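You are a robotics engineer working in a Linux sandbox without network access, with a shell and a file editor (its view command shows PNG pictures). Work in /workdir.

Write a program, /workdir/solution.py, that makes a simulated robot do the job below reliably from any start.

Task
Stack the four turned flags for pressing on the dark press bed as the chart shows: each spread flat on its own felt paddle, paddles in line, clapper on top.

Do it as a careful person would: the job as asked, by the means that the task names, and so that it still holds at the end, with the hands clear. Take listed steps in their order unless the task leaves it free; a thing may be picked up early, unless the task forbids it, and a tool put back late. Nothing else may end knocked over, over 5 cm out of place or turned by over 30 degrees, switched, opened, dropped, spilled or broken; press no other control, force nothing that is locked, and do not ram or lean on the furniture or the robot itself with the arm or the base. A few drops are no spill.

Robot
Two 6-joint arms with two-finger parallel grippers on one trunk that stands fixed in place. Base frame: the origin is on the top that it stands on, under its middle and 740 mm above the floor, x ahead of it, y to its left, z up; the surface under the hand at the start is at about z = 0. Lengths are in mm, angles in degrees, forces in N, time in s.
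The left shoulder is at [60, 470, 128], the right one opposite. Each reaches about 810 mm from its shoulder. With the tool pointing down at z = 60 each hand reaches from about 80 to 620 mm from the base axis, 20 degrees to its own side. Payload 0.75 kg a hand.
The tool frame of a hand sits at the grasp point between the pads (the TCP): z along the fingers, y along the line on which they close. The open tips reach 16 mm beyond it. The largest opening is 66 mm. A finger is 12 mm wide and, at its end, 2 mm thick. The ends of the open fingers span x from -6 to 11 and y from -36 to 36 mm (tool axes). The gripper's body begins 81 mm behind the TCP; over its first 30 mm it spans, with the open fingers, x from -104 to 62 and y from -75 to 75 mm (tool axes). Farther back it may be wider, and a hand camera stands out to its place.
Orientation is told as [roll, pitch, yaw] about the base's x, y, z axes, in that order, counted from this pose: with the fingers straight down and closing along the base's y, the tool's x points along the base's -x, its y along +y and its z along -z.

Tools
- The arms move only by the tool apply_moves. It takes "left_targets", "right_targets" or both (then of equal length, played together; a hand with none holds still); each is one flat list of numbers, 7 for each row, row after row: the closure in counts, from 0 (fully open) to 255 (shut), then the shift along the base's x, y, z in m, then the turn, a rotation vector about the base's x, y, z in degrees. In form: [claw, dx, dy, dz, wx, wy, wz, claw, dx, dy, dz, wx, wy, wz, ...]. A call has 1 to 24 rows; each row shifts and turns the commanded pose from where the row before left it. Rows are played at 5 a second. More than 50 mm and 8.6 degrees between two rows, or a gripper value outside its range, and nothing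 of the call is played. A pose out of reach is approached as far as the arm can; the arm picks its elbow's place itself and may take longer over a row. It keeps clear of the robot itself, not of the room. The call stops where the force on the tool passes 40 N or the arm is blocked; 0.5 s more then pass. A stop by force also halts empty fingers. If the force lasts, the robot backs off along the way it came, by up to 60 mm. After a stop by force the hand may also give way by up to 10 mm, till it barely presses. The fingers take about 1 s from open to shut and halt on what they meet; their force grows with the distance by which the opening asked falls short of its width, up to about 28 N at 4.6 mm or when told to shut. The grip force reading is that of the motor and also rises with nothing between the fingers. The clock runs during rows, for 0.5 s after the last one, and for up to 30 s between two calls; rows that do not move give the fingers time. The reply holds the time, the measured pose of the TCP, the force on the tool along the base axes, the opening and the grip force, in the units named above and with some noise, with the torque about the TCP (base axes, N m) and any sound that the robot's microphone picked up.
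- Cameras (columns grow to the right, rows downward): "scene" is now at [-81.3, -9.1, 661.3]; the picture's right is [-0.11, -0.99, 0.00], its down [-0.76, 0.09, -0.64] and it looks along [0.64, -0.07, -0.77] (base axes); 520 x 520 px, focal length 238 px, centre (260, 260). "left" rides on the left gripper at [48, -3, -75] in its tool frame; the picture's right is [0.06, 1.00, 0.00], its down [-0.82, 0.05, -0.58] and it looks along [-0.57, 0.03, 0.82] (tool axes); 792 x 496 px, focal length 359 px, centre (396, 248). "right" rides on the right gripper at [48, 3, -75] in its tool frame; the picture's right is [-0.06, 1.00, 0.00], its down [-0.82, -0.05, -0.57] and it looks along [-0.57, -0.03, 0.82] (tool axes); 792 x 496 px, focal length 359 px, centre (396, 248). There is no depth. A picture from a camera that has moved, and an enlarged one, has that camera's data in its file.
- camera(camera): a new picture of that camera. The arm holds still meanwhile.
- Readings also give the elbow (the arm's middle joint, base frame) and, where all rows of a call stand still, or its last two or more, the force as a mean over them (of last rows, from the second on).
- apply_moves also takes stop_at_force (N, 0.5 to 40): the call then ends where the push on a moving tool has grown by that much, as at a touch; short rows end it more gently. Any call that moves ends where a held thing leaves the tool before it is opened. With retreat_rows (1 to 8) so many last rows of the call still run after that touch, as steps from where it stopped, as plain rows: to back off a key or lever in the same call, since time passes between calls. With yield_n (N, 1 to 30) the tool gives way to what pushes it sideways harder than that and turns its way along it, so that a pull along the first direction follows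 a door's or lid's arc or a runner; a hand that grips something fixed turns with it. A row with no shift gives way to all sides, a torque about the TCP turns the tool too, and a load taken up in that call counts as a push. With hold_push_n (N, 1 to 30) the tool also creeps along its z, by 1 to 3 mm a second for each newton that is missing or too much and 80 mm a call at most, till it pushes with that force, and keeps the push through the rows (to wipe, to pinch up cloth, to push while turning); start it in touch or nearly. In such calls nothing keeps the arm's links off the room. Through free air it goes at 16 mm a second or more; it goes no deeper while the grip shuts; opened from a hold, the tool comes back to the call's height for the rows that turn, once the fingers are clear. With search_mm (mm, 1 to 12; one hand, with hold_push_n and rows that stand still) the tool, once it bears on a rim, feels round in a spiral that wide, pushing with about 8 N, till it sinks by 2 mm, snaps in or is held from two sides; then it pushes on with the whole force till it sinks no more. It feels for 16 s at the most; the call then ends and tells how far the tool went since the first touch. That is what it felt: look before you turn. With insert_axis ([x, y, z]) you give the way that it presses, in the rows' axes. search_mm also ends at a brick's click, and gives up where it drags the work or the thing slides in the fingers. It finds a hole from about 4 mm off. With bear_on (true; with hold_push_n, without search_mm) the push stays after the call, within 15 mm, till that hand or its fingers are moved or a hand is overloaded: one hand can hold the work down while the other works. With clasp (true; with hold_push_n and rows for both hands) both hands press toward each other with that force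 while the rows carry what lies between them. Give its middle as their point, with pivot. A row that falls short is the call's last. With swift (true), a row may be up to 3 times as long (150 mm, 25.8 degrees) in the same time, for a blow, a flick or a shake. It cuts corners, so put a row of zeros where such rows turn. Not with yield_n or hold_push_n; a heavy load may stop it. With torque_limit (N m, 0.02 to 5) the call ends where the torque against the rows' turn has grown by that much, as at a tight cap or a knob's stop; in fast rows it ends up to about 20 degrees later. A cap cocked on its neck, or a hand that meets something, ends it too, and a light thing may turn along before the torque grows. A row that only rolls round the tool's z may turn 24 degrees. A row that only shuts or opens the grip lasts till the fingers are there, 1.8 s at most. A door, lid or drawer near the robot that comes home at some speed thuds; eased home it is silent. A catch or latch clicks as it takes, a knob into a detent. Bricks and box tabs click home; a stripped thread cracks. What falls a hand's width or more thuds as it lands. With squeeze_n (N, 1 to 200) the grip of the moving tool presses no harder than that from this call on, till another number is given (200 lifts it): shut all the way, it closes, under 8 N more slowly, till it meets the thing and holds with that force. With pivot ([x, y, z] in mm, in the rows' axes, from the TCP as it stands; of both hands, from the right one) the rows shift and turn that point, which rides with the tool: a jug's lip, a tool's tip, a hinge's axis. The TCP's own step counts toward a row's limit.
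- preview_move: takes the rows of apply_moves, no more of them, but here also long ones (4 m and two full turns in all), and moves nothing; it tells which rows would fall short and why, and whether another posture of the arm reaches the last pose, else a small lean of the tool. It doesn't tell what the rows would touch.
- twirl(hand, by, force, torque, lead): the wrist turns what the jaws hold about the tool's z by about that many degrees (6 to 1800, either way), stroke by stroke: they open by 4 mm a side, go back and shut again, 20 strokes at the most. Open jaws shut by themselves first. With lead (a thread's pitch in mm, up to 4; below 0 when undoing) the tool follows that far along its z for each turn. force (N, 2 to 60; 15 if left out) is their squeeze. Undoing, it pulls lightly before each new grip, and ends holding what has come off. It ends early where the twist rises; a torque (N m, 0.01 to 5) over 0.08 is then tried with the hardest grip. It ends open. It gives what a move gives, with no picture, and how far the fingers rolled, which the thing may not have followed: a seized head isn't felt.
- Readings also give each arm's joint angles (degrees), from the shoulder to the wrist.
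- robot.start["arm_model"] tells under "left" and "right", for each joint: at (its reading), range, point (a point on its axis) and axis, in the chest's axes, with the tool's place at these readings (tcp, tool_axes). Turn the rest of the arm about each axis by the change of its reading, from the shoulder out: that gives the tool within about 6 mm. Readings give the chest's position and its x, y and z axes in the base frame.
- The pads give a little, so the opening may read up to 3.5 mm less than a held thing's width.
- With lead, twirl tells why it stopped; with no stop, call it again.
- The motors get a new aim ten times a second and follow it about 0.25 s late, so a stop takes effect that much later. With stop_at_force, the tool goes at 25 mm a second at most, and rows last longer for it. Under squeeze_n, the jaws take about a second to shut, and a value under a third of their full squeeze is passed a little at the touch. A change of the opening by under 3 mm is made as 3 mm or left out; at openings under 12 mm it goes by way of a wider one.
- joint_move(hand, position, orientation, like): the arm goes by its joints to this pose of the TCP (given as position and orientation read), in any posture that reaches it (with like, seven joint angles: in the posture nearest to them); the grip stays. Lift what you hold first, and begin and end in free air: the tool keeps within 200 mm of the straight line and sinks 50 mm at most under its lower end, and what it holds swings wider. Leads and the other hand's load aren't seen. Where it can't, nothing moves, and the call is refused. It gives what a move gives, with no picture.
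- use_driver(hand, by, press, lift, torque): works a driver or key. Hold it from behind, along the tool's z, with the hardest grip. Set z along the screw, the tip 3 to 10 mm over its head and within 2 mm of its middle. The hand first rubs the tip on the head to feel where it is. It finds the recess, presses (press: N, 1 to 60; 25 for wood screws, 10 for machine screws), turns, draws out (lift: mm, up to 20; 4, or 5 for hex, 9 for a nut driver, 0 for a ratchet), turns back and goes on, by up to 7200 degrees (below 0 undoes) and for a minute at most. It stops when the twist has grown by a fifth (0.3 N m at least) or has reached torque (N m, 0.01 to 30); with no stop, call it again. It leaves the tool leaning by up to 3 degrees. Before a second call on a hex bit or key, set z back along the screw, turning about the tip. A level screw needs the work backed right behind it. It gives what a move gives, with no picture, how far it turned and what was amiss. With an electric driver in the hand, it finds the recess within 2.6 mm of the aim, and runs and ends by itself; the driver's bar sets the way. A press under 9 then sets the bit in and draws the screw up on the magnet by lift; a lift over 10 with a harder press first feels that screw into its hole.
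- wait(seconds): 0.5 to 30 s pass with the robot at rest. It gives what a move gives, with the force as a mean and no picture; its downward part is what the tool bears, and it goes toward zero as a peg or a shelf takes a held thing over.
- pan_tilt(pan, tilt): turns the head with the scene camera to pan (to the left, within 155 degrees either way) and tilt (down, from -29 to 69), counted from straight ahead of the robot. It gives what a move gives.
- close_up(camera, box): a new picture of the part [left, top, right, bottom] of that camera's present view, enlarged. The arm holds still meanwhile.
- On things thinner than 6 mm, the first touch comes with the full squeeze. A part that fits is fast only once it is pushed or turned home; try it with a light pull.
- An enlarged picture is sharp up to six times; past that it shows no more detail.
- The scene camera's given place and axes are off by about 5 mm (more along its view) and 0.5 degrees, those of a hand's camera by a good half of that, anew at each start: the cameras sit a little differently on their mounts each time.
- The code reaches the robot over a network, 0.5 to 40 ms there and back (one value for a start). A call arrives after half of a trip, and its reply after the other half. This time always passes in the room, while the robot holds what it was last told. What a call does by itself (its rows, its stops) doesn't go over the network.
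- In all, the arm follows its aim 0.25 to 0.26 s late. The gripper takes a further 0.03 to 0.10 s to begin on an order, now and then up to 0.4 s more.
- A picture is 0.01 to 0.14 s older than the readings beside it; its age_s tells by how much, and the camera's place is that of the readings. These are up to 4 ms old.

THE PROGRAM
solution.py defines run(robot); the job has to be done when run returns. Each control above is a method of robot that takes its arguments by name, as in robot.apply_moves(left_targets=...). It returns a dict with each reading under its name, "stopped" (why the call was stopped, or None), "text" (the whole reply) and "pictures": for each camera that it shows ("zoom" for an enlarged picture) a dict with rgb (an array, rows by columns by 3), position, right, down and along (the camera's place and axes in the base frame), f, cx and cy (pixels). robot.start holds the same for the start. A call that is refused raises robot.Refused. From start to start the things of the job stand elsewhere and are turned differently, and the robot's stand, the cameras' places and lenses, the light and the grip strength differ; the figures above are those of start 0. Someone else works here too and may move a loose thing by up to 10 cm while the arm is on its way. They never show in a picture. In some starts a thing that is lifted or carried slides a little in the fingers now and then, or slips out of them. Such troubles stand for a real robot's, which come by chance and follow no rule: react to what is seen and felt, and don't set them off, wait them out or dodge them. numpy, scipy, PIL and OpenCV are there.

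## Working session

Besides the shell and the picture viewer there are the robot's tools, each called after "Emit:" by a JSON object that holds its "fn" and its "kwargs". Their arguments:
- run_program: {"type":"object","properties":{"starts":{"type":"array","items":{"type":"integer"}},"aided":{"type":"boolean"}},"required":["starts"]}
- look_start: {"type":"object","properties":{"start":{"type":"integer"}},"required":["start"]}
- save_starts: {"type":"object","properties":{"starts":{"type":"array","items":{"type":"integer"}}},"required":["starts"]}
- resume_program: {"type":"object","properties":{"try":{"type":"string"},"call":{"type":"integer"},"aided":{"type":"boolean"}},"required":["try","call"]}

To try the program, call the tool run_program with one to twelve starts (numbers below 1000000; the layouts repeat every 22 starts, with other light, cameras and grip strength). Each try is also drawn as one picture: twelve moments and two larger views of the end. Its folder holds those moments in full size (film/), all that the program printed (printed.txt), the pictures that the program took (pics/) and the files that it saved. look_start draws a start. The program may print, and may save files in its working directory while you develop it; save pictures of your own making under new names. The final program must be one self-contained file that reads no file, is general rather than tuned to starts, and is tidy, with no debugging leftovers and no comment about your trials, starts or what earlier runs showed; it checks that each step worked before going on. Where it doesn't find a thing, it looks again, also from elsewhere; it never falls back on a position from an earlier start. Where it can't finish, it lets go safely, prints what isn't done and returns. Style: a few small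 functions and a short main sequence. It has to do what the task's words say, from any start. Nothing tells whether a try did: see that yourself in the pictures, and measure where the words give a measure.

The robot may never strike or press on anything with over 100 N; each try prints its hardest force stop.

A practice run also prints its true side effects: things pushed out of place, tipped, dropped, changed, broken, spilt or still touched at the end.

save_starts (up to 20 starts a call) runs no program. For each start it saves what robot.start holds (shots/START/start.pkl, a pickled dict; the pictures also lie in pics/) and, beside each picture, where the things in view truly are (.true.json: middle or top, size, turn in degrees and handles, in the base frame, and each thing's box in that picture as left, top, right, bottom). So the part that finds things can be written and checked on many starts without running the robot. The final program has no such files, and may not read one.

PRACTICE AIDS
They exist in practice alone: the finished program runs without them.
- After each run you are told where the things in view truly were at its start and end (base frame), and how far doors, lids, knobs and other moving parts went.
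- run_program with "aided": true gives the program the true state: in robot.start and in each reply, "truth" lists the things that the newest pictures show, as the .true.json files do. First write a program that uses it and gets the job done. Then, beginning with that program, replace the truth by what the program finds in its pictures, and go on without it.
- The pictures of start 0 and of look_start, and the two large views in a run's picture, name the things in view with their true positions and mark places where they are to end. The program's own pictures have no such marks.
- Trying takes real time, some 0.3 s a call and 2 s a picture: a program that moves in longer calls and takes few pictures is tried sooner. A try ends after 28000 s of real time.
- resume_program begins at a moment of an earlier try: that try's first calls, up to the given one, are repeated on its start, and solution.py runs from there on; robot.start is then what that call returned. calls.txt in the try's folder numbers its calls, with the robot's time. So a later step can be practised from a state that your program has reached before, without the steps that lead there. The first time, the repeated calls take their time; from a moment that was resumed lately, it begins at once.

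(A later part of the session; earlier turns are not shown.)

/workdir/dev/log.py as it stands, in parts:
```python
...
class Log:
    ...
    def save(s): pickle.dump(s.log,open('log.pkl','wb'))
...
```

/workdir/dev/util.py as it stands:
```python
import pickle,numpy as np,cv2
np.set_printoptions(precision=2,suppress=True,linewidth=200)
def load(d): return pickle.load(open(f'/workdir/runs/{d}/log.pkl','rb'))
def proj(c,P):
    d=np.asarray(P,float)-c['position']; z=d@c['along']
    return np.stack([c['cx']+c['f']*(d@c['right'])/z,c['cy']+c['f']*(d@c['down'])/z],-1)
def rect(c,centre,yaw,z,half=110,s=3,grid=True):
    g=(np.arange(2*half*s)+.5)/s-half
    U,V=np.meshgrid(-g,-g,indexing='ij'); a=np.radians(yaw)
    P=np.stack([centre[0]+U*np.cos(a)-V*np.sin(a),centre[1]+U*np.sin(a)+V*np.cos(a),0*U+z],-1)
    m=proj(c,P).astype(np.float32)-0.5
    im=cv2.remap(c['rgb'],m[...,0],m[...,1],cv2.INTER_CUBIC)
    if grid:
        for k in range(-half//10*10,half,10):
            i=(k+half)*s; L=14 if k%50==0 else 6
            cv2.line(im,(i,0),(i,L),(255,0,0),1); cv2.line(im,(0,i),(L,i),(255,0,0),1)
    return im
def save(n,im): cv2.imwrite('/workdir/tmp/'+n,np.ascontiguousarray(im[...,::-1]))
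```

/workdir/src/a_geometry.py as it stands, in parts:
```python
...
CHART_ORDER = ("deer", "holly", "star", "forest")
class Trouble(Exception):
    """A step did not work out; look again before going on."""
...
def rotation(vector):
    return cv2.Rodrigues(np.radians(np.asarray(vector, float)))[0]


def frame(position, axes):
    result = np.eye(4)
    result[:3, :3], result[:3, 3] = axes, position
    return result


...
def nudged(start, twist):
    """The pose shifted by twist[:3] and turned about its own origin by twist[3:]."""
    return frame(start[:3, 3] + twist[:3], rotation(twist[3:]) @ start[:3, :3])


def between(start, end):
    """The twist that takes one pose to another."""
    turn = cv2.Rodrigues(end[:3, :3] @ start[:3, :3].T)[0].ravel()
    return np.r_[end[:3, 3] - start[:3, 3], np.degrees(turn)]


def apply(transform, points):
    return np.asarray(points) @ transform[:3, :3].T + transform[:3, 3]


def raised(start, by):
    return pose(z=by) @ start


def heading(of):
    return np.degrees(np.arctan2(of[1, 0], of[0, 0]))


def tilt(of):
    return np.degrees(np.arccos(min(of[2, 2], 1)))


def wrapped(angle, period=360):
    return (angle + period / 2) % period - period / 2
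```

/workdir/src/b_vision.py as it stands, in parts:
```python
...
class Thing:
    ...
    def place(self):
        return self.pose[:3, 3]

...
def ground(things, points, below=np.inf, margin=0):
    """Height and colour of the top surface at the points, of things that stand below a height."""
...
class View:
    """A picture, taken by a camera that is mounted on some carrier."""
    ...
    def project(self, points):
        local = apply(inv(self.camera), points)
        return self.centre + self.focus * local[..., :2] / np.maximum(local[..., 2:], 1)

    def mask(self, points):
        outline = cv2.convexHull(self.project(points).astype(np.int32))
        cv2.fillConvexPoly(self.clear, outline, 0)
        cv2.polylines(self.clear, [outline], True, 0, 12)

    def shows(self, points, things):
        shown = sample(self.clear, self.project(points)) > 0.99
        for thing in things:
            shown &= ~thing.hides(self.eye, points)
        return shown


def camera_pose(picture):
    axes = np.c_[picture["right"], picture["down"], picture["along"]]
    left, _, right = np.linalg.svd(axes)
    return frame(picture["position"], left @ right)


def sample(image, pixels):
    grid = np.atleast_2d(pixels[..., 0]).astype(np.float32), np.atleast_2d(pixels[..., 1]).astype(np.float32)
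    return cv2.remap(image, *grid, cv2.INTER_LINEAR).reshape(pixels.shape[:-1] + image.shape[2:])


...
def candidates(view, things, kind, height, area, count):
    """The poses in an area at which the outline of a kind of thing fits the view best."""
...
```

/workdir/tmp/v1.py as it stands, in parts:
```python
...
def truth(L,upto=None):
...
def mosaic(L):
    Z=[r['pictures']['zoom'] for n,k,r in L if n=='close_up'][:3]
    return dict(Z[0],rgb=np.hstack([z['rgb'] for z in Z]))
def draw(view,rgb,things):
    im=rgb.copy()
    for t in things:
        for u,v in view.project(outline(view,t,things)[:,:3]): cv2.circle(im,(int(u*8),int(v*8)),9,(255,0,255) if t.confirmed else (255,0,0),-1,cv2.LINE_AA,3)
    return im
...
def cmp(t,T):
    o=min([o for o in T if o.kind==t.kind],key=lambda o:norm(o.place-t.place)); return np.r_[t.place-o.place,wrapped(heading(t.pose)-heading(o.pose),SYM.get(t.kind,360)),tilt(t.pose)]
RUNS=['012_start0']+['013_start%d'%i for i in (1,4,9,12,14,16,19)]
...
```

```bash
cd /workdir; cat > src/c_arm.py <<'E'
# ---------------------------------------------------------------- arms

JOINTS = [0, 1, 3, 4, 5, 6]                           # the joints that move, of the seven read
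SAG = np.array([0, 1.0, 0.35, 0, 0, 0])               # how far gravity draws each past its aim
PLAY = np.array([0.12, 0.8, 0.4, 0.15, 0.18, 0.12])   # how far friction holds each back
JOINT_DOUBT = np.array([0.5, 0.6, 0.6, 2, 1.2, 3])    # how far a joint may be from its reading
DRIFT = np.array([1.2, 1.2, 1.2, 0.35, 0.35, 0.35])   # what that leaves unexplained, per 300 mm
WIDEST = 66
TIPS = pose(z=16)                                     # the hand, seen from between its fingertips
FINGER = np.array([[-6, 0, -16], [6, 0, -16], [-6, 3, -16], [6, 3, -16], [-8, 22, 5], [9, 22, 5], [-8, 0, 5],
                   [9, 0, 5], [-9, 40, 25], [12, 40, 25], [13, 0, 56], [13, 45, 56]], float)
BODY = np.array([*product((-62, 20, 104), (-75, 0, 75), [81]), *product((-70, -40), (-20, 20), [60])], float)


def finger_points(gap):
    return [(FINGER + (0, gap / 2, 0)) * (1, side, 1) for side in (-1, 1)]


def fingertip_error(picture, mount):
    """How far from their given place the open fingertips appear to the hand's camera."""
    view, brightness = View(picture, np.eye(4), mount), cv2.GaussianBlur(picture["rgb"], (0, 0), 0.8).max(2)
    corners, rays = np.array([[-6, -33, -16], [-6, 33, -16]]), []
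    for side, (column, row) in zip((-1, 1), view.project(corners).astype(int) - (45, 35)):
        window = brightness[row:row + 95, column:column + 90]
        dark = np.uint8(window < min(0.45 * np.percentile(window, 85), 75))
        labels = cv2.connectedComponents(cv2.morphologyEx(dark, cv2.MORPH_OPEN, np.ones((2, 2))))[1]
        rows, columns = np.nonzero(labels == np.bincount(labels[labels > 0], minlength=1).argmax())
        tip = (rows + side * columns / 2).argmin()
        rays.append(mount[:3, :3] @ [*((column + columns[tip], row + rows[tip]) - view.centre) / view.focus, 1])
    depths = np.linalg.lstsq(np.c_[-rays[0], rays[1]], corners[1] - corners[0], rcond=None)[0]
    return mount[:3, 3] + depths @ rays / 2 - corners.mean(0)


class Arm:
    """One arm: its kinematics, moves that allow for friction, and its true pose as seen."""

    def __init__(self, robot, side):
        self.robot, self.side = robot, side
        model, chest = robot.start["arm_model"][side], robot.start["chest position"]
        self.home, self.limits, self.axes, self.pivots = (
            np.array(model[key], float)[JOINTS] for key in ("at", "range", "axis", "point"))
        self.axes /= norm(self.axes, axis=1)[:, None]
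        self.pivots += chest
        self.at_home = self.read_pose(robot.start)
        self.mount = inv(self.at_home) @ camera_pose(robot.start["pictures"][side])
        self.tip_errors = []
        self.opening, self.way = WIDEST, np.array([0, 1, 1, 0, 0, 0])
        self.error = np.zeros(12)    # of each joint, then of the hand as a twist
        self.doubt = self.first_doubt = np.diag(np.r_[JOINT_DOUBT, 5, 5, 5, 0.4, 0.4, 0.4] ** 2)
        self.read(robot.start)
        self.forget_aim()

    def read_pose(self, reply):
        roll, pitch, yaw = reply[self.side + "_orientation"]
        return pose(*reply[self.side + "_position"], yaw, pitch, roll)

    def read(self, reply):
        self.joints = np.array(reply[self.side + "_joint angles"])[JOINTS]
        self.gap = reply[self.side + "_finger_gap"]
        self.refine(self.read_pose(reply))

    def refine(self, hand):
        joints = self.solve(hand, self.joints)
        if abs(joints - self.joints).max() < 2:
            self.joints = joints

    def forward(self, joints):
        """The hand's pose at these joint angles, and its twist for one degree of each."""
        chain, axes, pivots = np.eye(4), [], []
        for axis, pivot, angle in zip(self.axes, self.pivots, joints - self.home):
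            axes.append(chain[:3, :3] @ axis)
            pivots.append(apply(chain, pivot))
            turn = rotation(axis * angle)
            chain = chain @ frame(pivot - turn @ pivot, turn)
        hand = chain @ self.at_home
        return hand, np.c_[np.radians(np.cross(axes, hand[:3, 3] - pivots)), axes].T

    def solve(self, hand, joints):
        for _ in range(15):
            now, jacobian = self.forward(joints)
            step = np.linalg.lstsq(jacobian, between(now, hand), rcond=None)[0]
            joints = joints + np.clip(step, -25, 25)
            if abs(step).max() < 0.01:
                return joints
        return np.full(6, np.nan)

    def pose_at(self, joints):
        """Where the hand truly is at these readings, going by what its camera has seen."""
        return nudged(self.forward(joints + self.error[:6])[0], self.error[6:])

    @property
    def pose(self):
        return self.pose_at(self.joints)

    def joints_for(self, hand, margin=(1, 1, 4, 1, 1, 1)):
        """The readings at which the hand truly has this pose, or None if it is out of reach."""
        x, y, z = apply(hand, (0, 0, 200)) - self.pivots[1]
        if norm((x, y, z)) > 630:
            return None
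        bearing = np.degrees(np.arctan2(y, x))
        waist, roll = self.axes[0, 2] * np.array([bearing, wrapped(bearing - heading(hand))])
        joints = self.solve(nudged(hand, -self.error[6:]), np.array([waist, 15, 80, 0, 85, roll])) - self.error[:6]
        joints[5] = wrapped(joints[5])
        inside = (joints > self.limits[:, 0] + margin) & (joints < self.limits[:, 1] - margin)
        return joints if inside.all() else None

    def view(self):
        picture = self.robot.camera(camera=self.side)["pictures"][self.side]
        self.refine(camera_pose(picture) @ inv(self.mount))
        if self.gap > WIDEST - 1 and norm(error := fingertip_error(picture, self.mount)) < 9:
            self.tip_errors.append(error)
        view = View(picture, self.pose, pose(*-np.median(self.tip_errors or [np.zeros(3)], 0)) @ self.mount)
        for finger in finger_points(self.gap):
            view.mask(apply(self.pose, finger))
        return view

    @property
    def error_effect(self):
        return np.c_[self.forward(self.joints)[1], np.eye(6)]

    @property
    def pose_doubt(self):
        return self.error_effect @ self.doubt @ self.error_effect.T

    def learn(self, correction, remaining):
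        """Put a correction of the hand's pose down to errors of the joints (a Kalman step)."""
        gain = self.doubt @ self.error_effect.T @ inv(self.pose_doubt)
        self.doubt = self.doubt - gain @ (self.pose_doubt - remaining) @ gain.T
        self.error = self.error + gain @ correction

    def forget_aim(self):
        """Estimate the commanded joints anew, after the robot has changed them by itself."""
        self.aim = self.joints - SAG + PLAY * self.way

    def play(self, twists, **options):
        """Play rows of shifts and turns; a stop is trouble."""
        rows = [[round(255 * (1 - self.opening / WIDEST)), *twist[:3] / 1000, *twist[3:]] for twist in twists]
        for first in range(0, len(rows), 24):
            targets = {self.side + "_targets": np.ravel(rows[first:first + 24]).tolist()}
            reply = self.robot.apply_moves(**targets, **options)
            self.read(reply)
            if reply["stopped"]:
                self.forget_aim()
                raise Trouble(f"the {self.side} arm was stopped: {reply['stopped']}")

    def line(self, start, hand, stride=30, pivot=(0, 0, 0)):
        """Joint angles that take a point of the hand along a straight line, gently at both ends."""
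        goal = self.joints_for(hand)
        if goal is None:
            return None
        first, last = (apply(self.forward(joints)[0], pivot) for joints in (start, goal))
        change, path = goal - start, []
        count = int(max(norm(last - first) / stride, norm([change[0] - change[5], *change[3:5] / 2]) / 5.5)) + 1
        for part in (1 - np.cos(np.linspace(0, np.pi, count + 1)[1:])) / 2:
            axes = self.forward(start + part * change)[0][:3, :3]
            path.append(self.solve(frame(first + part * (last - first) - axes @ pivot, axes), start + part * change))
        return None if np.isnan(path).any() else path

    def follow(self, hand, stride, pivot=(0, 0, 0), **options):
        """Play a line to the pose, each joint aimed past its friction; returns the joints' miss."""
        path = self.line(self.joints, hand, stride, pivot)
        if path is None:
            raise Trouble(f"the {self.side} arm can't reach {hand[:3, 3].round()}")
        twists, last = [], self.joints
        for joints in path:
            moving = abs(joints - last) > 0.12
            self.way, last = np.where(moving, np.sign(joints - last), self.way), np.where(moving, joints, last)
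            aim = np.where(moving, joints - SAG + PLAY * self.way, self.aim)
            twist, self.aim = between(self.forward(self.aim)[0], self.forward(aim)[0]), aim
            parts = int(max(norm(twist[:3]) / 49, norm(twist[3:]) / 8.5)) + 1
            twists += [twist / parts] * parts
        travelled = sum(norm(twist[:3]) / 300 + norm(twist[3:]) / 90 for twist in twists)
        self.doubt = self.doubt + travelled * np.diag(np.r_[np.zeros(6), DRIFT] ** 2)
        self.play(twists, **options)
        return self.joints - path[-1]

    def move(self, hand, stride=30, within=12, pivot=(0, 0, 0)):
        """Go straight to the pose, and correct what is left down to about `within` mm."""
        for _ in range(4):
            lag = self.follow(hand, stride, pivot)
            self.aim = self.aim + 0.6 * lag.clip(-1.5, 1.5)
            miss = between(self.pose, hand)
            miss = max(norm(miss[:3]), 2.5 * norm(miss[3:]))
            if miss > 20:
                self.forget_aim()
                raise Trouble(f"the {self.side} arm fell short of {hand[:3, 3].round()}")
            if miss < within:
                return

    def press(self, force, rows=1):
        """Let the fingertips sink until they bear on what is below."""
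        before = self.pose
        self.play([np.zeros(6)] * rows, hold_push_n=force)
        sunk = (inv(before) @ self.pose)[2, 3]
        self.aim = self.solve(self.forward(self.aim)[0] @ pose(z=sunk), self.aim)

    def fingers(self, opening):
        if opening != self.opening:
            self.opening = opening
            self.play([np.zeros(6)])


E
cat > src/d_cell.py <<'E'
# ---------------------------------------------------------------- knowing where things are

WORK_AREA = (90, 530, -640, 600)    # least and greatest x, least and greatest y
STEADY = np.eye(6) * 0.01           # the doubt about a camera that has been fitted
OTHER_TURNS = {"paddle": (0, 180), "clapper": (0, 90)}
# A flag's print: its two hues against the ground's, and the spread of its brightness.
PRINTS = dict(deer=(-0.07, -0.1, 0.4), holly=(0.75, 1.5, 0.08), star=(-0.27, -0.16, 0.04), forest=(-0.25, -0.28, 0.64))


def print_of(view, flag, things):
    """Which flag the print inside this outline belongs to."""
    edge = np.vstack([points for points, _ in flag.shape.lines])
    inner = apply(flag.pose, np.vstack([edge * part for part in (0.3, 0.5, 0.6, 0.7, 0.8, 0.85)]) + (0, 0, 1))
    outer = apply(flag.pose, np.vstack([points + 4 * normal for points, normal in flag.shape.lines]) + (0, 0, 1))
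    inner, outer = (points[view.shows(points, things)] for points in (inner, outer))
    if min(len(inner), len(outer)) < 6:
        return None
    table = np.median(sample(view.colours, view.project(outer)) - ground(things, outer, flag.place[2] - 7)[1], 0)
    colours = sample(view.colours, view.project(inner)) - table
    seen = (*np.median(colours, 0)[:2], np.ptp(np.percentile(colours[:, 2], (20, 90))))
    return min(PRINTS, key=lambda name: norm(np.subtract(PRINTS[name], seen)))


def find(view, things, kind, height, area=WORK_AREA, count=1, camera_doubt=STEADY):
    """Up to `count` things of a kind that the view shows in the area, at about this height."""
    found, carrier = [], view.carrier
    for start in candidates(view, things, kind, height, area, count + 2):
        tries = [Thing(kind, start @ pose(yaw=turn)) for turn in OTHER_TURNS.get(kind, [0])]
        for thing in tries:
            slack = FLAT if kind in (*CHART_ORDER, "board") else FREE
            thing.pose = fit(view, things + found + [thing], {thing: slack}, camera_doubt)[2][thing]
            view.carrier = carrier
        thing = max(tries, key=lambda one: 3 * one.matched - one.shown)
        taken = any(norm(other.place - thing.place) < 45 for other in things + found if other.kind == kind)
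        if thing.confirmed and not taken and (kind not in PRINTS or print_of(view, thing, things) == kind):
            found.append(thing)
    return sorted(found, key=lambda one: one.shown - 3 * one.matched)[:count]


def around(place, radius):
    return place[0] - radius, place[0] + radius, place[1] - radius, place[1] + radius


def levelled(thing, things, eye):
    """The thing's pose, laid flat on what is below it if it was seen nearly so."""
    height = ground(things, thing.place, thing.place[2] - 3)[0]
    if tilt(thing.pose) > 2.5 or abs(thing.place[2] - height) > 5:
        return thing.pose
    ray = thing.place - eye
    return pose(*thing.place + ray * (height - thing.place[2]) / ray[2], heading(thing.pose))


class Cell:
    """The robot, and what it knows of the things in front of it."""

    def __init__(self, robot):
        self.robot, self.right, self.left = robot, Arm(robot, "right"), Arm(robot, "left")
        self.board = self.bed = self.scene_camera = self.tiles = None
        self.stack = []    # what has been put on the bed for good, lowest first
        self.loose = []

    @property
    def things(self):
        return [thing for thing in (self.board, self.bed) if thing] + self.stack + self.loose

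    def besides(self, thing):
        return [other for other in self.things if other is not thing]

    @property
    def top(self):
        """The uppermost rigid part of the stack."""
        return [thing for thing in (self.bed, *self.stack) if thing.shape.boxes][-1]

    def overview(self):
        """The work area as the scene camera sees it, joined from three enlarged pictures."""
        if self.tiles is None:
            self.robot.pan_tilt(pan=0, tilt=58)
            picture = self.robot.camera(camera="scene")["pictures"]["scene"]
            self.scene_camera = camera_pose(picture)
            pixels = View(picture, self.scene_camera, np.eye(4)).project([*product((140, 530), (-610, 590), [0])])
            size = int(max(np.ptp(pixels, axis=0) / (3, 1))) + 1
            left, top = ((pixels.min(0) + pixels.max(0)) / 2 - (1.5 * size, size / 2)).astype(int).tolist()
            self.tiles = [[left + k * size, top, left + (k + 1) * size, top + size] for k in range(3)]
        tiles = [self.robot.close_up(camera="scene", box=box)["pictures"]["zoom"] for box in self.tiles]
        rgb = tiles[0]["rgb"] * 1.0
        for tile in tiles[1:]:
            rgb = np.hstack([rgb, tile["rgb"] * np.median((rgb[:, -1] + 1) / (tile["rgb"][:, 0] + 1.0), 0)])
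        return View({**tiles[0], "rgb": rgb}, self.scene_camera, np.eye(4))

    def survey(self):
        """Find everything anew with the scene camera."""
        self.park(self.left)
        self.park(self.right)
        view = self.overview()
        if self.board is None:
            self.find_board(view)
        self.find_stack(view)
        self.loose = []
        on_top = self.top.place[2] + self.top.shape.boxes[0][3]
        for kind, total in (("paddle", 4), ("clapper", 1), *product(CHART_ORDER, [1])):
            for height, area in ((0, WORK_AREA),) * (kind in PRINTS) + ((12, WORK_AREA), (on_top, around(self.bed.place, 130))):
                missing = total - sum(thing.kind == kind for thing in self.things)
                for thing in find(view, self.things, kind, height, area, missing) if missing else []:
                    thing.pose = levelled(thing, self.things, view.eye)
                    self.loose.append(thing)

    def find_board(self, view):
        """Find the board, and by its known size correct the scene camera's given pose."""
        doubt = np.diag([4, 4, 6, 0.5, 0.5, 0.3]) ** 2
        for board in find(view, [], "board", 0, camera_doubt=doubt):
            board.pose = fit(view, [board], {board: FLAT * (3, 3, 0.2, 0.1, 0.1, 1)}, doubt)[2][board]
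            self.board, self.scene_camera = board, view.carrier
        if self.board is None:
            raise Trouble("the board is not to be seen")

    def find_stack(self, view):
        """Find the bed, and carry the stack along if the bed has moved."""
        beds = find(view, [self.board], "bed", 12)
        if not beds:
            raise Trouble("the press bed is not to be seen")
        now = levelled(beds[0], [self.board], view.eye)
        if self.bed is None:
            self.bed = beds[0]
        now = now @ pose(yaw=90 * round(wrapped(heading(self.bed.pose) - heading(now)) / 90))
        for thing in self.stack if norm(now[:3, 3] - self.bed.place) > 5 else []:
            thing.pose = now @ inv(self.bed.pose) @ thing.pose
        self.bed.pose = now

    def look(self, arm, target=None, slack=FLAT):
        """Take a picture with the hand; correct the arm's pose by it, and the target's."""
        view = arm.view()
        slacks = {thing: KNOWN if tilt(thing.pose) < 0.8 else FREE / 2 for thing in self.things}
        if target:
            slacks[target] = slack
        for doubt in (arm.doubt, arm.doubt + arm.first_doubt / 4, arm.doubt + arm.first_doubt):
            arm.doubt, view.carrier = doubt, arm.pose
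            correction, remaining, poses = fit(view, self.things, slacks, arm.pose_doubt)
            others = self.besides(target)
            if sum(thing.matched for thing in others) >= 0.45 * sum(thing.shown for thing in others) - 10:
                break
        else:
            raise Trouble(f"the {arm.side} hand's picture doesn't show things where they were")
        arm.learn(correction, remaining)
        if target and target.confirmed:
            target.pose = poses[target]
        return view

    def locate(self, arm, thing):
        """Bring a thing's pose up to date with the hand's camera; returns how far it changed."""
        before, others = thing.pose, self.besides(thing)
        view = self.look(arm, thing, FREE if thing.shape.boxes else FLAT)
        if not thing.confirmed:
            found = find(view, others, thing.kind, thing.place[2], around(thing.place, 125))
            if not found:
                raise Trouble(f"the {thing.kind} is not where it was")
            thing.pose, thing.matched, thing.shown = found[0].pose, found[0].matched, found[0].shown
        if thing.shape.boxes:
            thing.pose = levelled(thing, others, view.eye)
        return norm(between(before, thing.pose))

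    def travel(self, arm, hand):
        """Take the empty hand to a pose, over whatever stands on the way."""
        here = arm.pose
        if norm(between(here, hand)[[0, 1, 5]]) > 20:
            safe = ground(self.things, np.linspace(here[:3, 3], hand[:3, 3], 20), margin=70)[0].max() + 45
            for end in (here, hand):
                if end[2, 3] < safe - 5:
                    arm.move(raised(end, safe - end[2, 3]))
        arm.move(hand)

    def park(self, arm):
        rest = pose(*arm.pivots[1, :2] * (1, 1.06) + (240, 0), 300)
        if norm(between(arm.pose, rest)) > 40:
            self.travel(arm, rest)

    def approach(self, arm, thing, grip, height):
        """Hover over a grip on the thing until a picture shows that it is still there."""
        self.park(self.left if arm is self.right else self.right)
        for _ in range(3):
            self.travel(arm, raised(thing.pose @ grip, height))
            if self.locate(arm, thing) < 20:
                return
        raise Trouble(f"the {thing.kind} doesn't stay in place")


E
cat > tmp/v3.py <<'E'
exec(open('/workdir/tmp/v1.py').read().split("if __name__")[0]); exec(open('/workdir/src/d_cell.py').read())
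class Fake:
    def __init__(s,L): s.L=L; s.start=L[0][2]; s.z=[r for n,k,r in L if n=='close_up']
    def pan_tilt(s,**k): pass
    def camera(s,camera): return [r for n,k,r in s.L if n=='camera'][0] if camera=='scene' else s.pic
    def close_up(s,**k): return s.z.pop(0)
Cell.park=lambda s,a:None
if __name__=='__main__':
  ims=[]
  for run in [RUNS[int(a)] for a in sys.argv[1:]] or RUNS:
    L=load(run); T=truth(L); rb=Fake(L); cell=Cell(rb); t0=time.time(); cell.survey()
    off=cmp(cell.board,T)
    print(run,'%.1fs'%(time.time()-t0),off,len(cell.things))
    B=[t for t in T if t.kind=='board'][0]; G=cell.board.pose@inv(B.pose)
    for t in T: t.pose=G@t.pose
    for t in cell.things[1:]:
        e=cmp(t,T)
        if abs(e).max()>2 or t.matched<.7*t.shown: print('   ',t.kind,e,t.matched,t.shown)
    for n,k,r in L:
        if 'time_s' in r: last=r
        if n=='camera' and k['camera']!='scene':
            A=getattr(cell,k['camera']); A.read(last); rb.pic=r; A.doubt=A.doubt+np.diag(np.r_[np.zeros(6),DRIFT]**2); p=A.pose
            try: v=cell.look(A)
            except Trouble as e: print(e)
            print('  ',A.side[0],between(p,A.pose),np.sqrt(np.diag(A.pose_doubt))[3:],'%d/%d'%(sum(t.matched for t in cell.things),sum(t.shown for t in cell.things)),' '.join('%s:%d/%d'%(t.kind[:3],t.matched,t.shown) for t in cell.things if t.shown>20 and t.matched<.6*t.shown))
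            ims.append(cv2.resize(draw(v,r['pictures'][A.side]['rgb'],cell.things),None,fx=.66,fy=.66,interpolation=cv2.INTER_AREA))
  save('a.png',np.vstack([np.hstack(ims[i:i+3]) for i in range(0,min(12,len(ims)//3*3),3)]))
E
python3 tmp/v3.py
```

```text
012_start0 4.8s [-9.   5.9  0.1  0.   0.3] 11
    bed [ 6.6 -3.2 -6.4 -0.4  2.8] 152 168
    paddle [ 0.4  0.2 -1.2  0.1  3.1] 179 180
    paddle [ 1.5  2.  -1.4  0.4  0. ] 175 180
    deer [-1.7  1.4  2.4  0.   0. ] 65 68
    star [-114.6  125.2   13.9    0.6    0. ] 25 27
    forest [-0.7  1.   2.5 -0.5  0. ] 57 68
   r [-8.6  2.  -1.7 -0.4  2.5 -3.8] [0.4 0.5 0.3] 293/350 for:30/52
   r [ 0.5 -2.4 -0.5  0.6  0.   0.3] [0.2 0.4 0.2] 421/484 
   r [-0.7  2.4  3.2  0.2 -0.5  0. ] [0.2 0.2 0.3] 435/464 
   r [0.1 0.9 0.1 0.  0.  0. ] [0.3 0.3 0.3] 216/244 
   l [-2.3  8.   2.7  2.7 -2.1 -1.1] [0.2 0.4 0.3] 432/443 
   l [-2.6  2.9  0.4  0.3 -0.8 -0.1] [0.2 0.3 0.3] 390/471 pad:21/40
   l [-2.5 -5.4 -0.7 -0.5  0.4  0. ] [0.2 0.3 0.3] 407/421 
   l [-3.5 -0.3 -2.4  0.1  0.6 -0.1] [0.2 0.2 0.2] 483/537 
013_start1 4.8s [-3.5  2.6  0.  -0.4  0.2] 10
    bed [ 1.   0.9  0.3 -0.   2.9] 163 176
    holly [ 3.  -0.9 -0.8  0.   0. ] 42 43
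    forest [ 2.1 -2.  -1.  -0.3  0. ] 61 68
   r [-7.6  0.7  3.5 -0.7  2.3 -2.6] [0.3 0.6 0.3] 251/271 
   r [ 1.5 -3.1 -0.8 -0.8  0.1  0. ] [0.1 0.3 0.2] 462/514 
   r [ 3.8  1.8  2.4  0.4  0.2 -0. ] [0.2 0.2 0.2] 320/338 
   r [-0.4  0.7 -0.3 -0.   0.  -0.1] [0.3 0.3 0.2] 167/175 
   l [-6.7 -1.7  5.2 -2.4  0.5  1.6] [0.2 0.3 0.2] 494/531 
   l [-0.4  2.  -0.2  0.2  0.2  0.1] [0.1 0.2 0.2] 464/534 
   l [ 4.3 -1.5 -2.5 -0.1  0.   0.3] [0.2 0.3 0.2] 362/375 
   l [-4.3 -0.2 -1.2 -0.1  0.1  0.1] [0.2 0.2 0.2] 426/458 
013_start4 4.1s [-4.3 -5.  -0.   0.3  0.7] 11
    paddle [ 0.6 10.9  0.6  0.2  0. ] 179 180
    paddle [0.6 8.2 0.5 0.  0. ] 179 180
    paddle [0.3 5.4 1.6 0.1 0. ] 175 180
    paddle [ 1.3 11.8  3.5 -1.   7.6] 174 180
    clapper [ 1.7  5.3 -0.6 -0.8  0. ] 76 84
    star [ 85.6 806.8  -0.7 -21.4   0. ] 27 30
    forest [-0.7 -2.8  0.8 -0.3  0. ] 61 68
   r [-3.3 -6.2  4.6 -0.9  0.6 -1. ] [0.2 0.3 0.2] 352/391 
   r [ 1.7 -3.  -0.9 -0.7 -0.3 -0.1] [0.2 0.2 0.2] 440/494 dee:11/28
   r [-2.2  5.5 -1.2  0.4 -0.4  0. ] [0.2 0.2 0.2] 378/449 cla:44/84
   r [-0.2  0.5  0.  -0.1 -0.1  0.1] [0.2 0.2 0.2] 236/283 
   l [-8.2  5.7  4.1 -1.5  2.1  2.3] [0.2 0.4 0.3] 454/500 
   l [-1.1  2.3  0.2  0.3 -0.1 -0. ] [0.2 0.3 0.3] 385/440 pad:27/47
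   l [ 5.  -3.6 -0.  -0.5 -0.6  0.4] [0.2 0.3 0.3] 366/380 
   l [-3.  -1.2 -0.1 -0.2  0.5 -0.2] [0.2 0.2 0.2] 437/487 
013_start9 4.2s [ 5.3 -0.8  0.  -0.   0.2] 11
    paddle [ 3.2  1.6 -0.3 -0.3  0. ] 179 180
    paddle [ 0.1  0.2 -1.4  0.1  3.5] 168 180
    deer [-2.9 -0.7  0.6 -0.2  0. ] 65 68
   r [-2.1  2.7  5.6  3.1  2.  -3. ] [0.2 0.4 0.2] 418/457 
   r [ 0.2 -5.4 -0.2 -0.7  0.1  0.1] [0.1 0.2 0.1] 596/722 pad:74/150
   r [ 3.6  1.7  1.3  0.2 -0.4  0. ] [0.2 0.2 0.2] 493/554 
   r [-0.6  0.3 -1.  -0.  -0.2 -0.1] [0.2 0.3 0.2] 297/327 
   l [ 2.2  1.8  3.2 -1.2  2.1  0.5] [0.2 0.3 0.3] 554/573 
   l [ 1.3  1.  -1.3  0.1  0.3  0.2] [0.1 0.3 0.2] 436/485 
   l [ 3.4 -1.4  1.5 -0.1 -0.  -0. ] [0.2 0.3 0.3] 424/450 cla:31/54
   l [-2.6  1.7 -0.1  0.3 -0.1  0.2] [0.2 0.2 0.2] 520/584 
013_start12 4.6s [-3.   8.9  0.   0.7  0.2] 11
    bed [-53.6 261.9   3.5   0.9   4.5] 118 176
    paddle [-7.4 -3.6 24.4 -0.8 12. ] 82 138
    clapper [16.1 -1.1 -1.   0.5  3.1] 70 84
   r [ 0.1 14.1  2.2  1.6 -1.6  4. ] [0.3 0.4 0.2] 323/352 
   r [-1.  -3.4 -0.6 -0.3 -0.3  0.3] [0.2 0.3 0.2] 295/380 bed:16/30 pad:43/83
   r [-4.4  1.8 -0.5  0.2 -0.4 -0.1] [0.3 0.3 0.3] 202/346 bed:19/84 pad:41/80 cla:27/46
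   r [ 0.1  0.5  1.2 -0.2  0.3  0.1] [0.3 0.3 0.3] 148/231 bed:22/57 pad:32/66
   l [-6.5  5.5  3.3 -0.4 -0.2  1.5] [0.2 0.4 0.3] 365/439 pad:49/108
   l [-2.4  3.5  0.1  0.  -0.8  0.3] [0.2 0.3 0.2] 384/469 cla:35/81
   l [ 2.6 -1.8 -1.4 -0.1 -0.1  0. ] [0.3 0.4 0.3] 226/366 bed:24/48 pad:25/104 cla:34/67
   l [-2.8 -0.9 -2.8  0.2  0.4 -0.2] [0.2 0.2 0.2] 360/549 pad:33/133 cla:38/75
013_start14 4.4s [-1.1 -8.4 -0.  -0.1  0.3] 11
    bed [ 2.1 -1.2 -1.4 -0.4  0. ] 173 176
    paddle [ 1.2  0.2 -1.7  0.   2.7] 177 180
    paddle [ 3.5  0.9 -3.4 -0.2  4.8] 166 172
    deer [ 2.4 -2.9 -2.7  0.2  0. ] 66 68
    holly [ 2.7 -2.2 -2.2  0.1  0. ] 60 61
    star [ 2.3 -2.1 -2.1  0.4  0. ] 66 68
    forest [ 2.6 -3.9 -2.8 -0.5  0. ] 64 68
   r [ 7.8 -8.6  3.3 -4.3 -3.6  5.2] [0.2 0.4 0.2] 386/394 
   r [ 1.1 -5.7 -0.1 -0.3 -0.3  0.5] [0.2 0.3 0.2] 342/382 dee:13/36
   r [-7.1  3.4 -3.9  0.4 -0.4 -0.2] [0.3 0.3 0.3] 344/388 
   r [-2.1 -0.3 -0.3  0.  -0.4 -0. ] [0.3 0.2 0.3] 271/312 
   l [-0.3 -1.5  3.4  1.6  1.3 -1.8] [0.2 0.4 0.3] 353/381 
   l [-0.  -0.  -1.4  0.3  0.2  0. ] [0.2 0.3 0.2] 397/437 pad:12/28
   l [ 3.  -1.8 -0.6 -0.3  0.3 -0.3] [0.2 0.3 0.3] 346/376 
   l [-1.4  1.7  0.3 -0.2 -0.6  0. ] [0.2 0.2 0.2] 441/473 
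013_start16 4.1s [ 5.9 -5.5 -0.  -0.1  0.3] 11
    bed [ 5.4 -3.  -5.3 -0.4  1.6] 163 173
    paddle [ 1.2  0.1 -1.2  0.1  3. ] 172 180
    paddle [ 1.3  0.4 -0.4  0.1  5. ] 160 180
    paddle [ 3.3  1.7 -2.5 -0.5  8.4] 154 180
    clapper [ 2.8 -0.1 -0.9 -0.1  0. ] 71 84
    holly [ 2.8 -1.  -0.9 -0.1  0. ] 63 67
    star [-173.4   31.9   -1.5  177.1    0. ] 36 62
    forest [ 2.4 -2.  -1.2 -0.8  0. ] 52 68
   r [ 6.7 -2.1 -0.4 -0.6 -0.9 -0.8] [0.3 0.5 0.2] 344/370 
   r [ 3.2 -5.7  1.5  0.8  0.1  0.1] [0.2 0.3 0.2] 409/473 
   r [-4.4  1.7  0.5 -0.2 -0.4  0.2] [0.2 0.3 0.3] 406/455 
   r [ 0.3  0.6  0.   0.1 -0.1  0.1] [0.2 0.3 0.3] 273/309 
   l [ 4.3 -4.9  2.5 -1.4 -0.2 -0.4] [0.3 0.4 0.3] 540/560 
   l [-0.5  0.8 -1.5  0.1  0.1 -0.1] [0.2 0.3 0.3] 391/446 pad:21/40
   l [ 1.9 -2.4 -0.3  0.5 -0.3  0.2] [0.2 0.4 0.3] 403/414 
   l [-1.8 -0.8 -0.7 -0.3 -0.3 -0.1] [0.2 0.2 0.3] 496/536 
013_start19 4.7s [ 1.1 -0.2 -0.  -0.2  0.1] 11
    bed [ 6.4 -2.2 -5.9 -0.4  1.3] 143 165
    paddle [ 2.6  1.6 -6.   0.3  1.5] 144 166
    holly [ 2.4 -1.4 -0.5  0.1  0. ] 54 61
   r [-3.6  8.5  3.9  3.3  1.2 -0.3] [0.3 0.5 0.2] 361/379 
   r [-2.  -8.9 -0.5  0.4 -0.6  0.2] [0.1 0.2 0.1] 650/797 pad:12/57
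   r [ 0.5  1.8 -0.9 -0.2 -0.2  0. ] [0.2 0.2 0.2] 368/411 
   r [ 0.2  0.3 -0.9  0.1 -0.1 -0.1] [0.3 0.3 0.3] 185/210 
   l [-5.5 -6.5  4.  -3.4  0.9  2.5] [0.3 0.4 0.2] 420/453 
   l [-0.8  2.5 -1.6 -0.2 -0.2 -0. ] [0.1 0.3 0.2] 445/499 
   l [ 7.1  1.7  0.3 -0.3  0.5  0.1] [0.2 0.2 0.2] 377/391 
   l [-4.8  0.8 -0.9 -0.  -0.3 -0.1] [0.2 0.2 0.2] 412/459 
```

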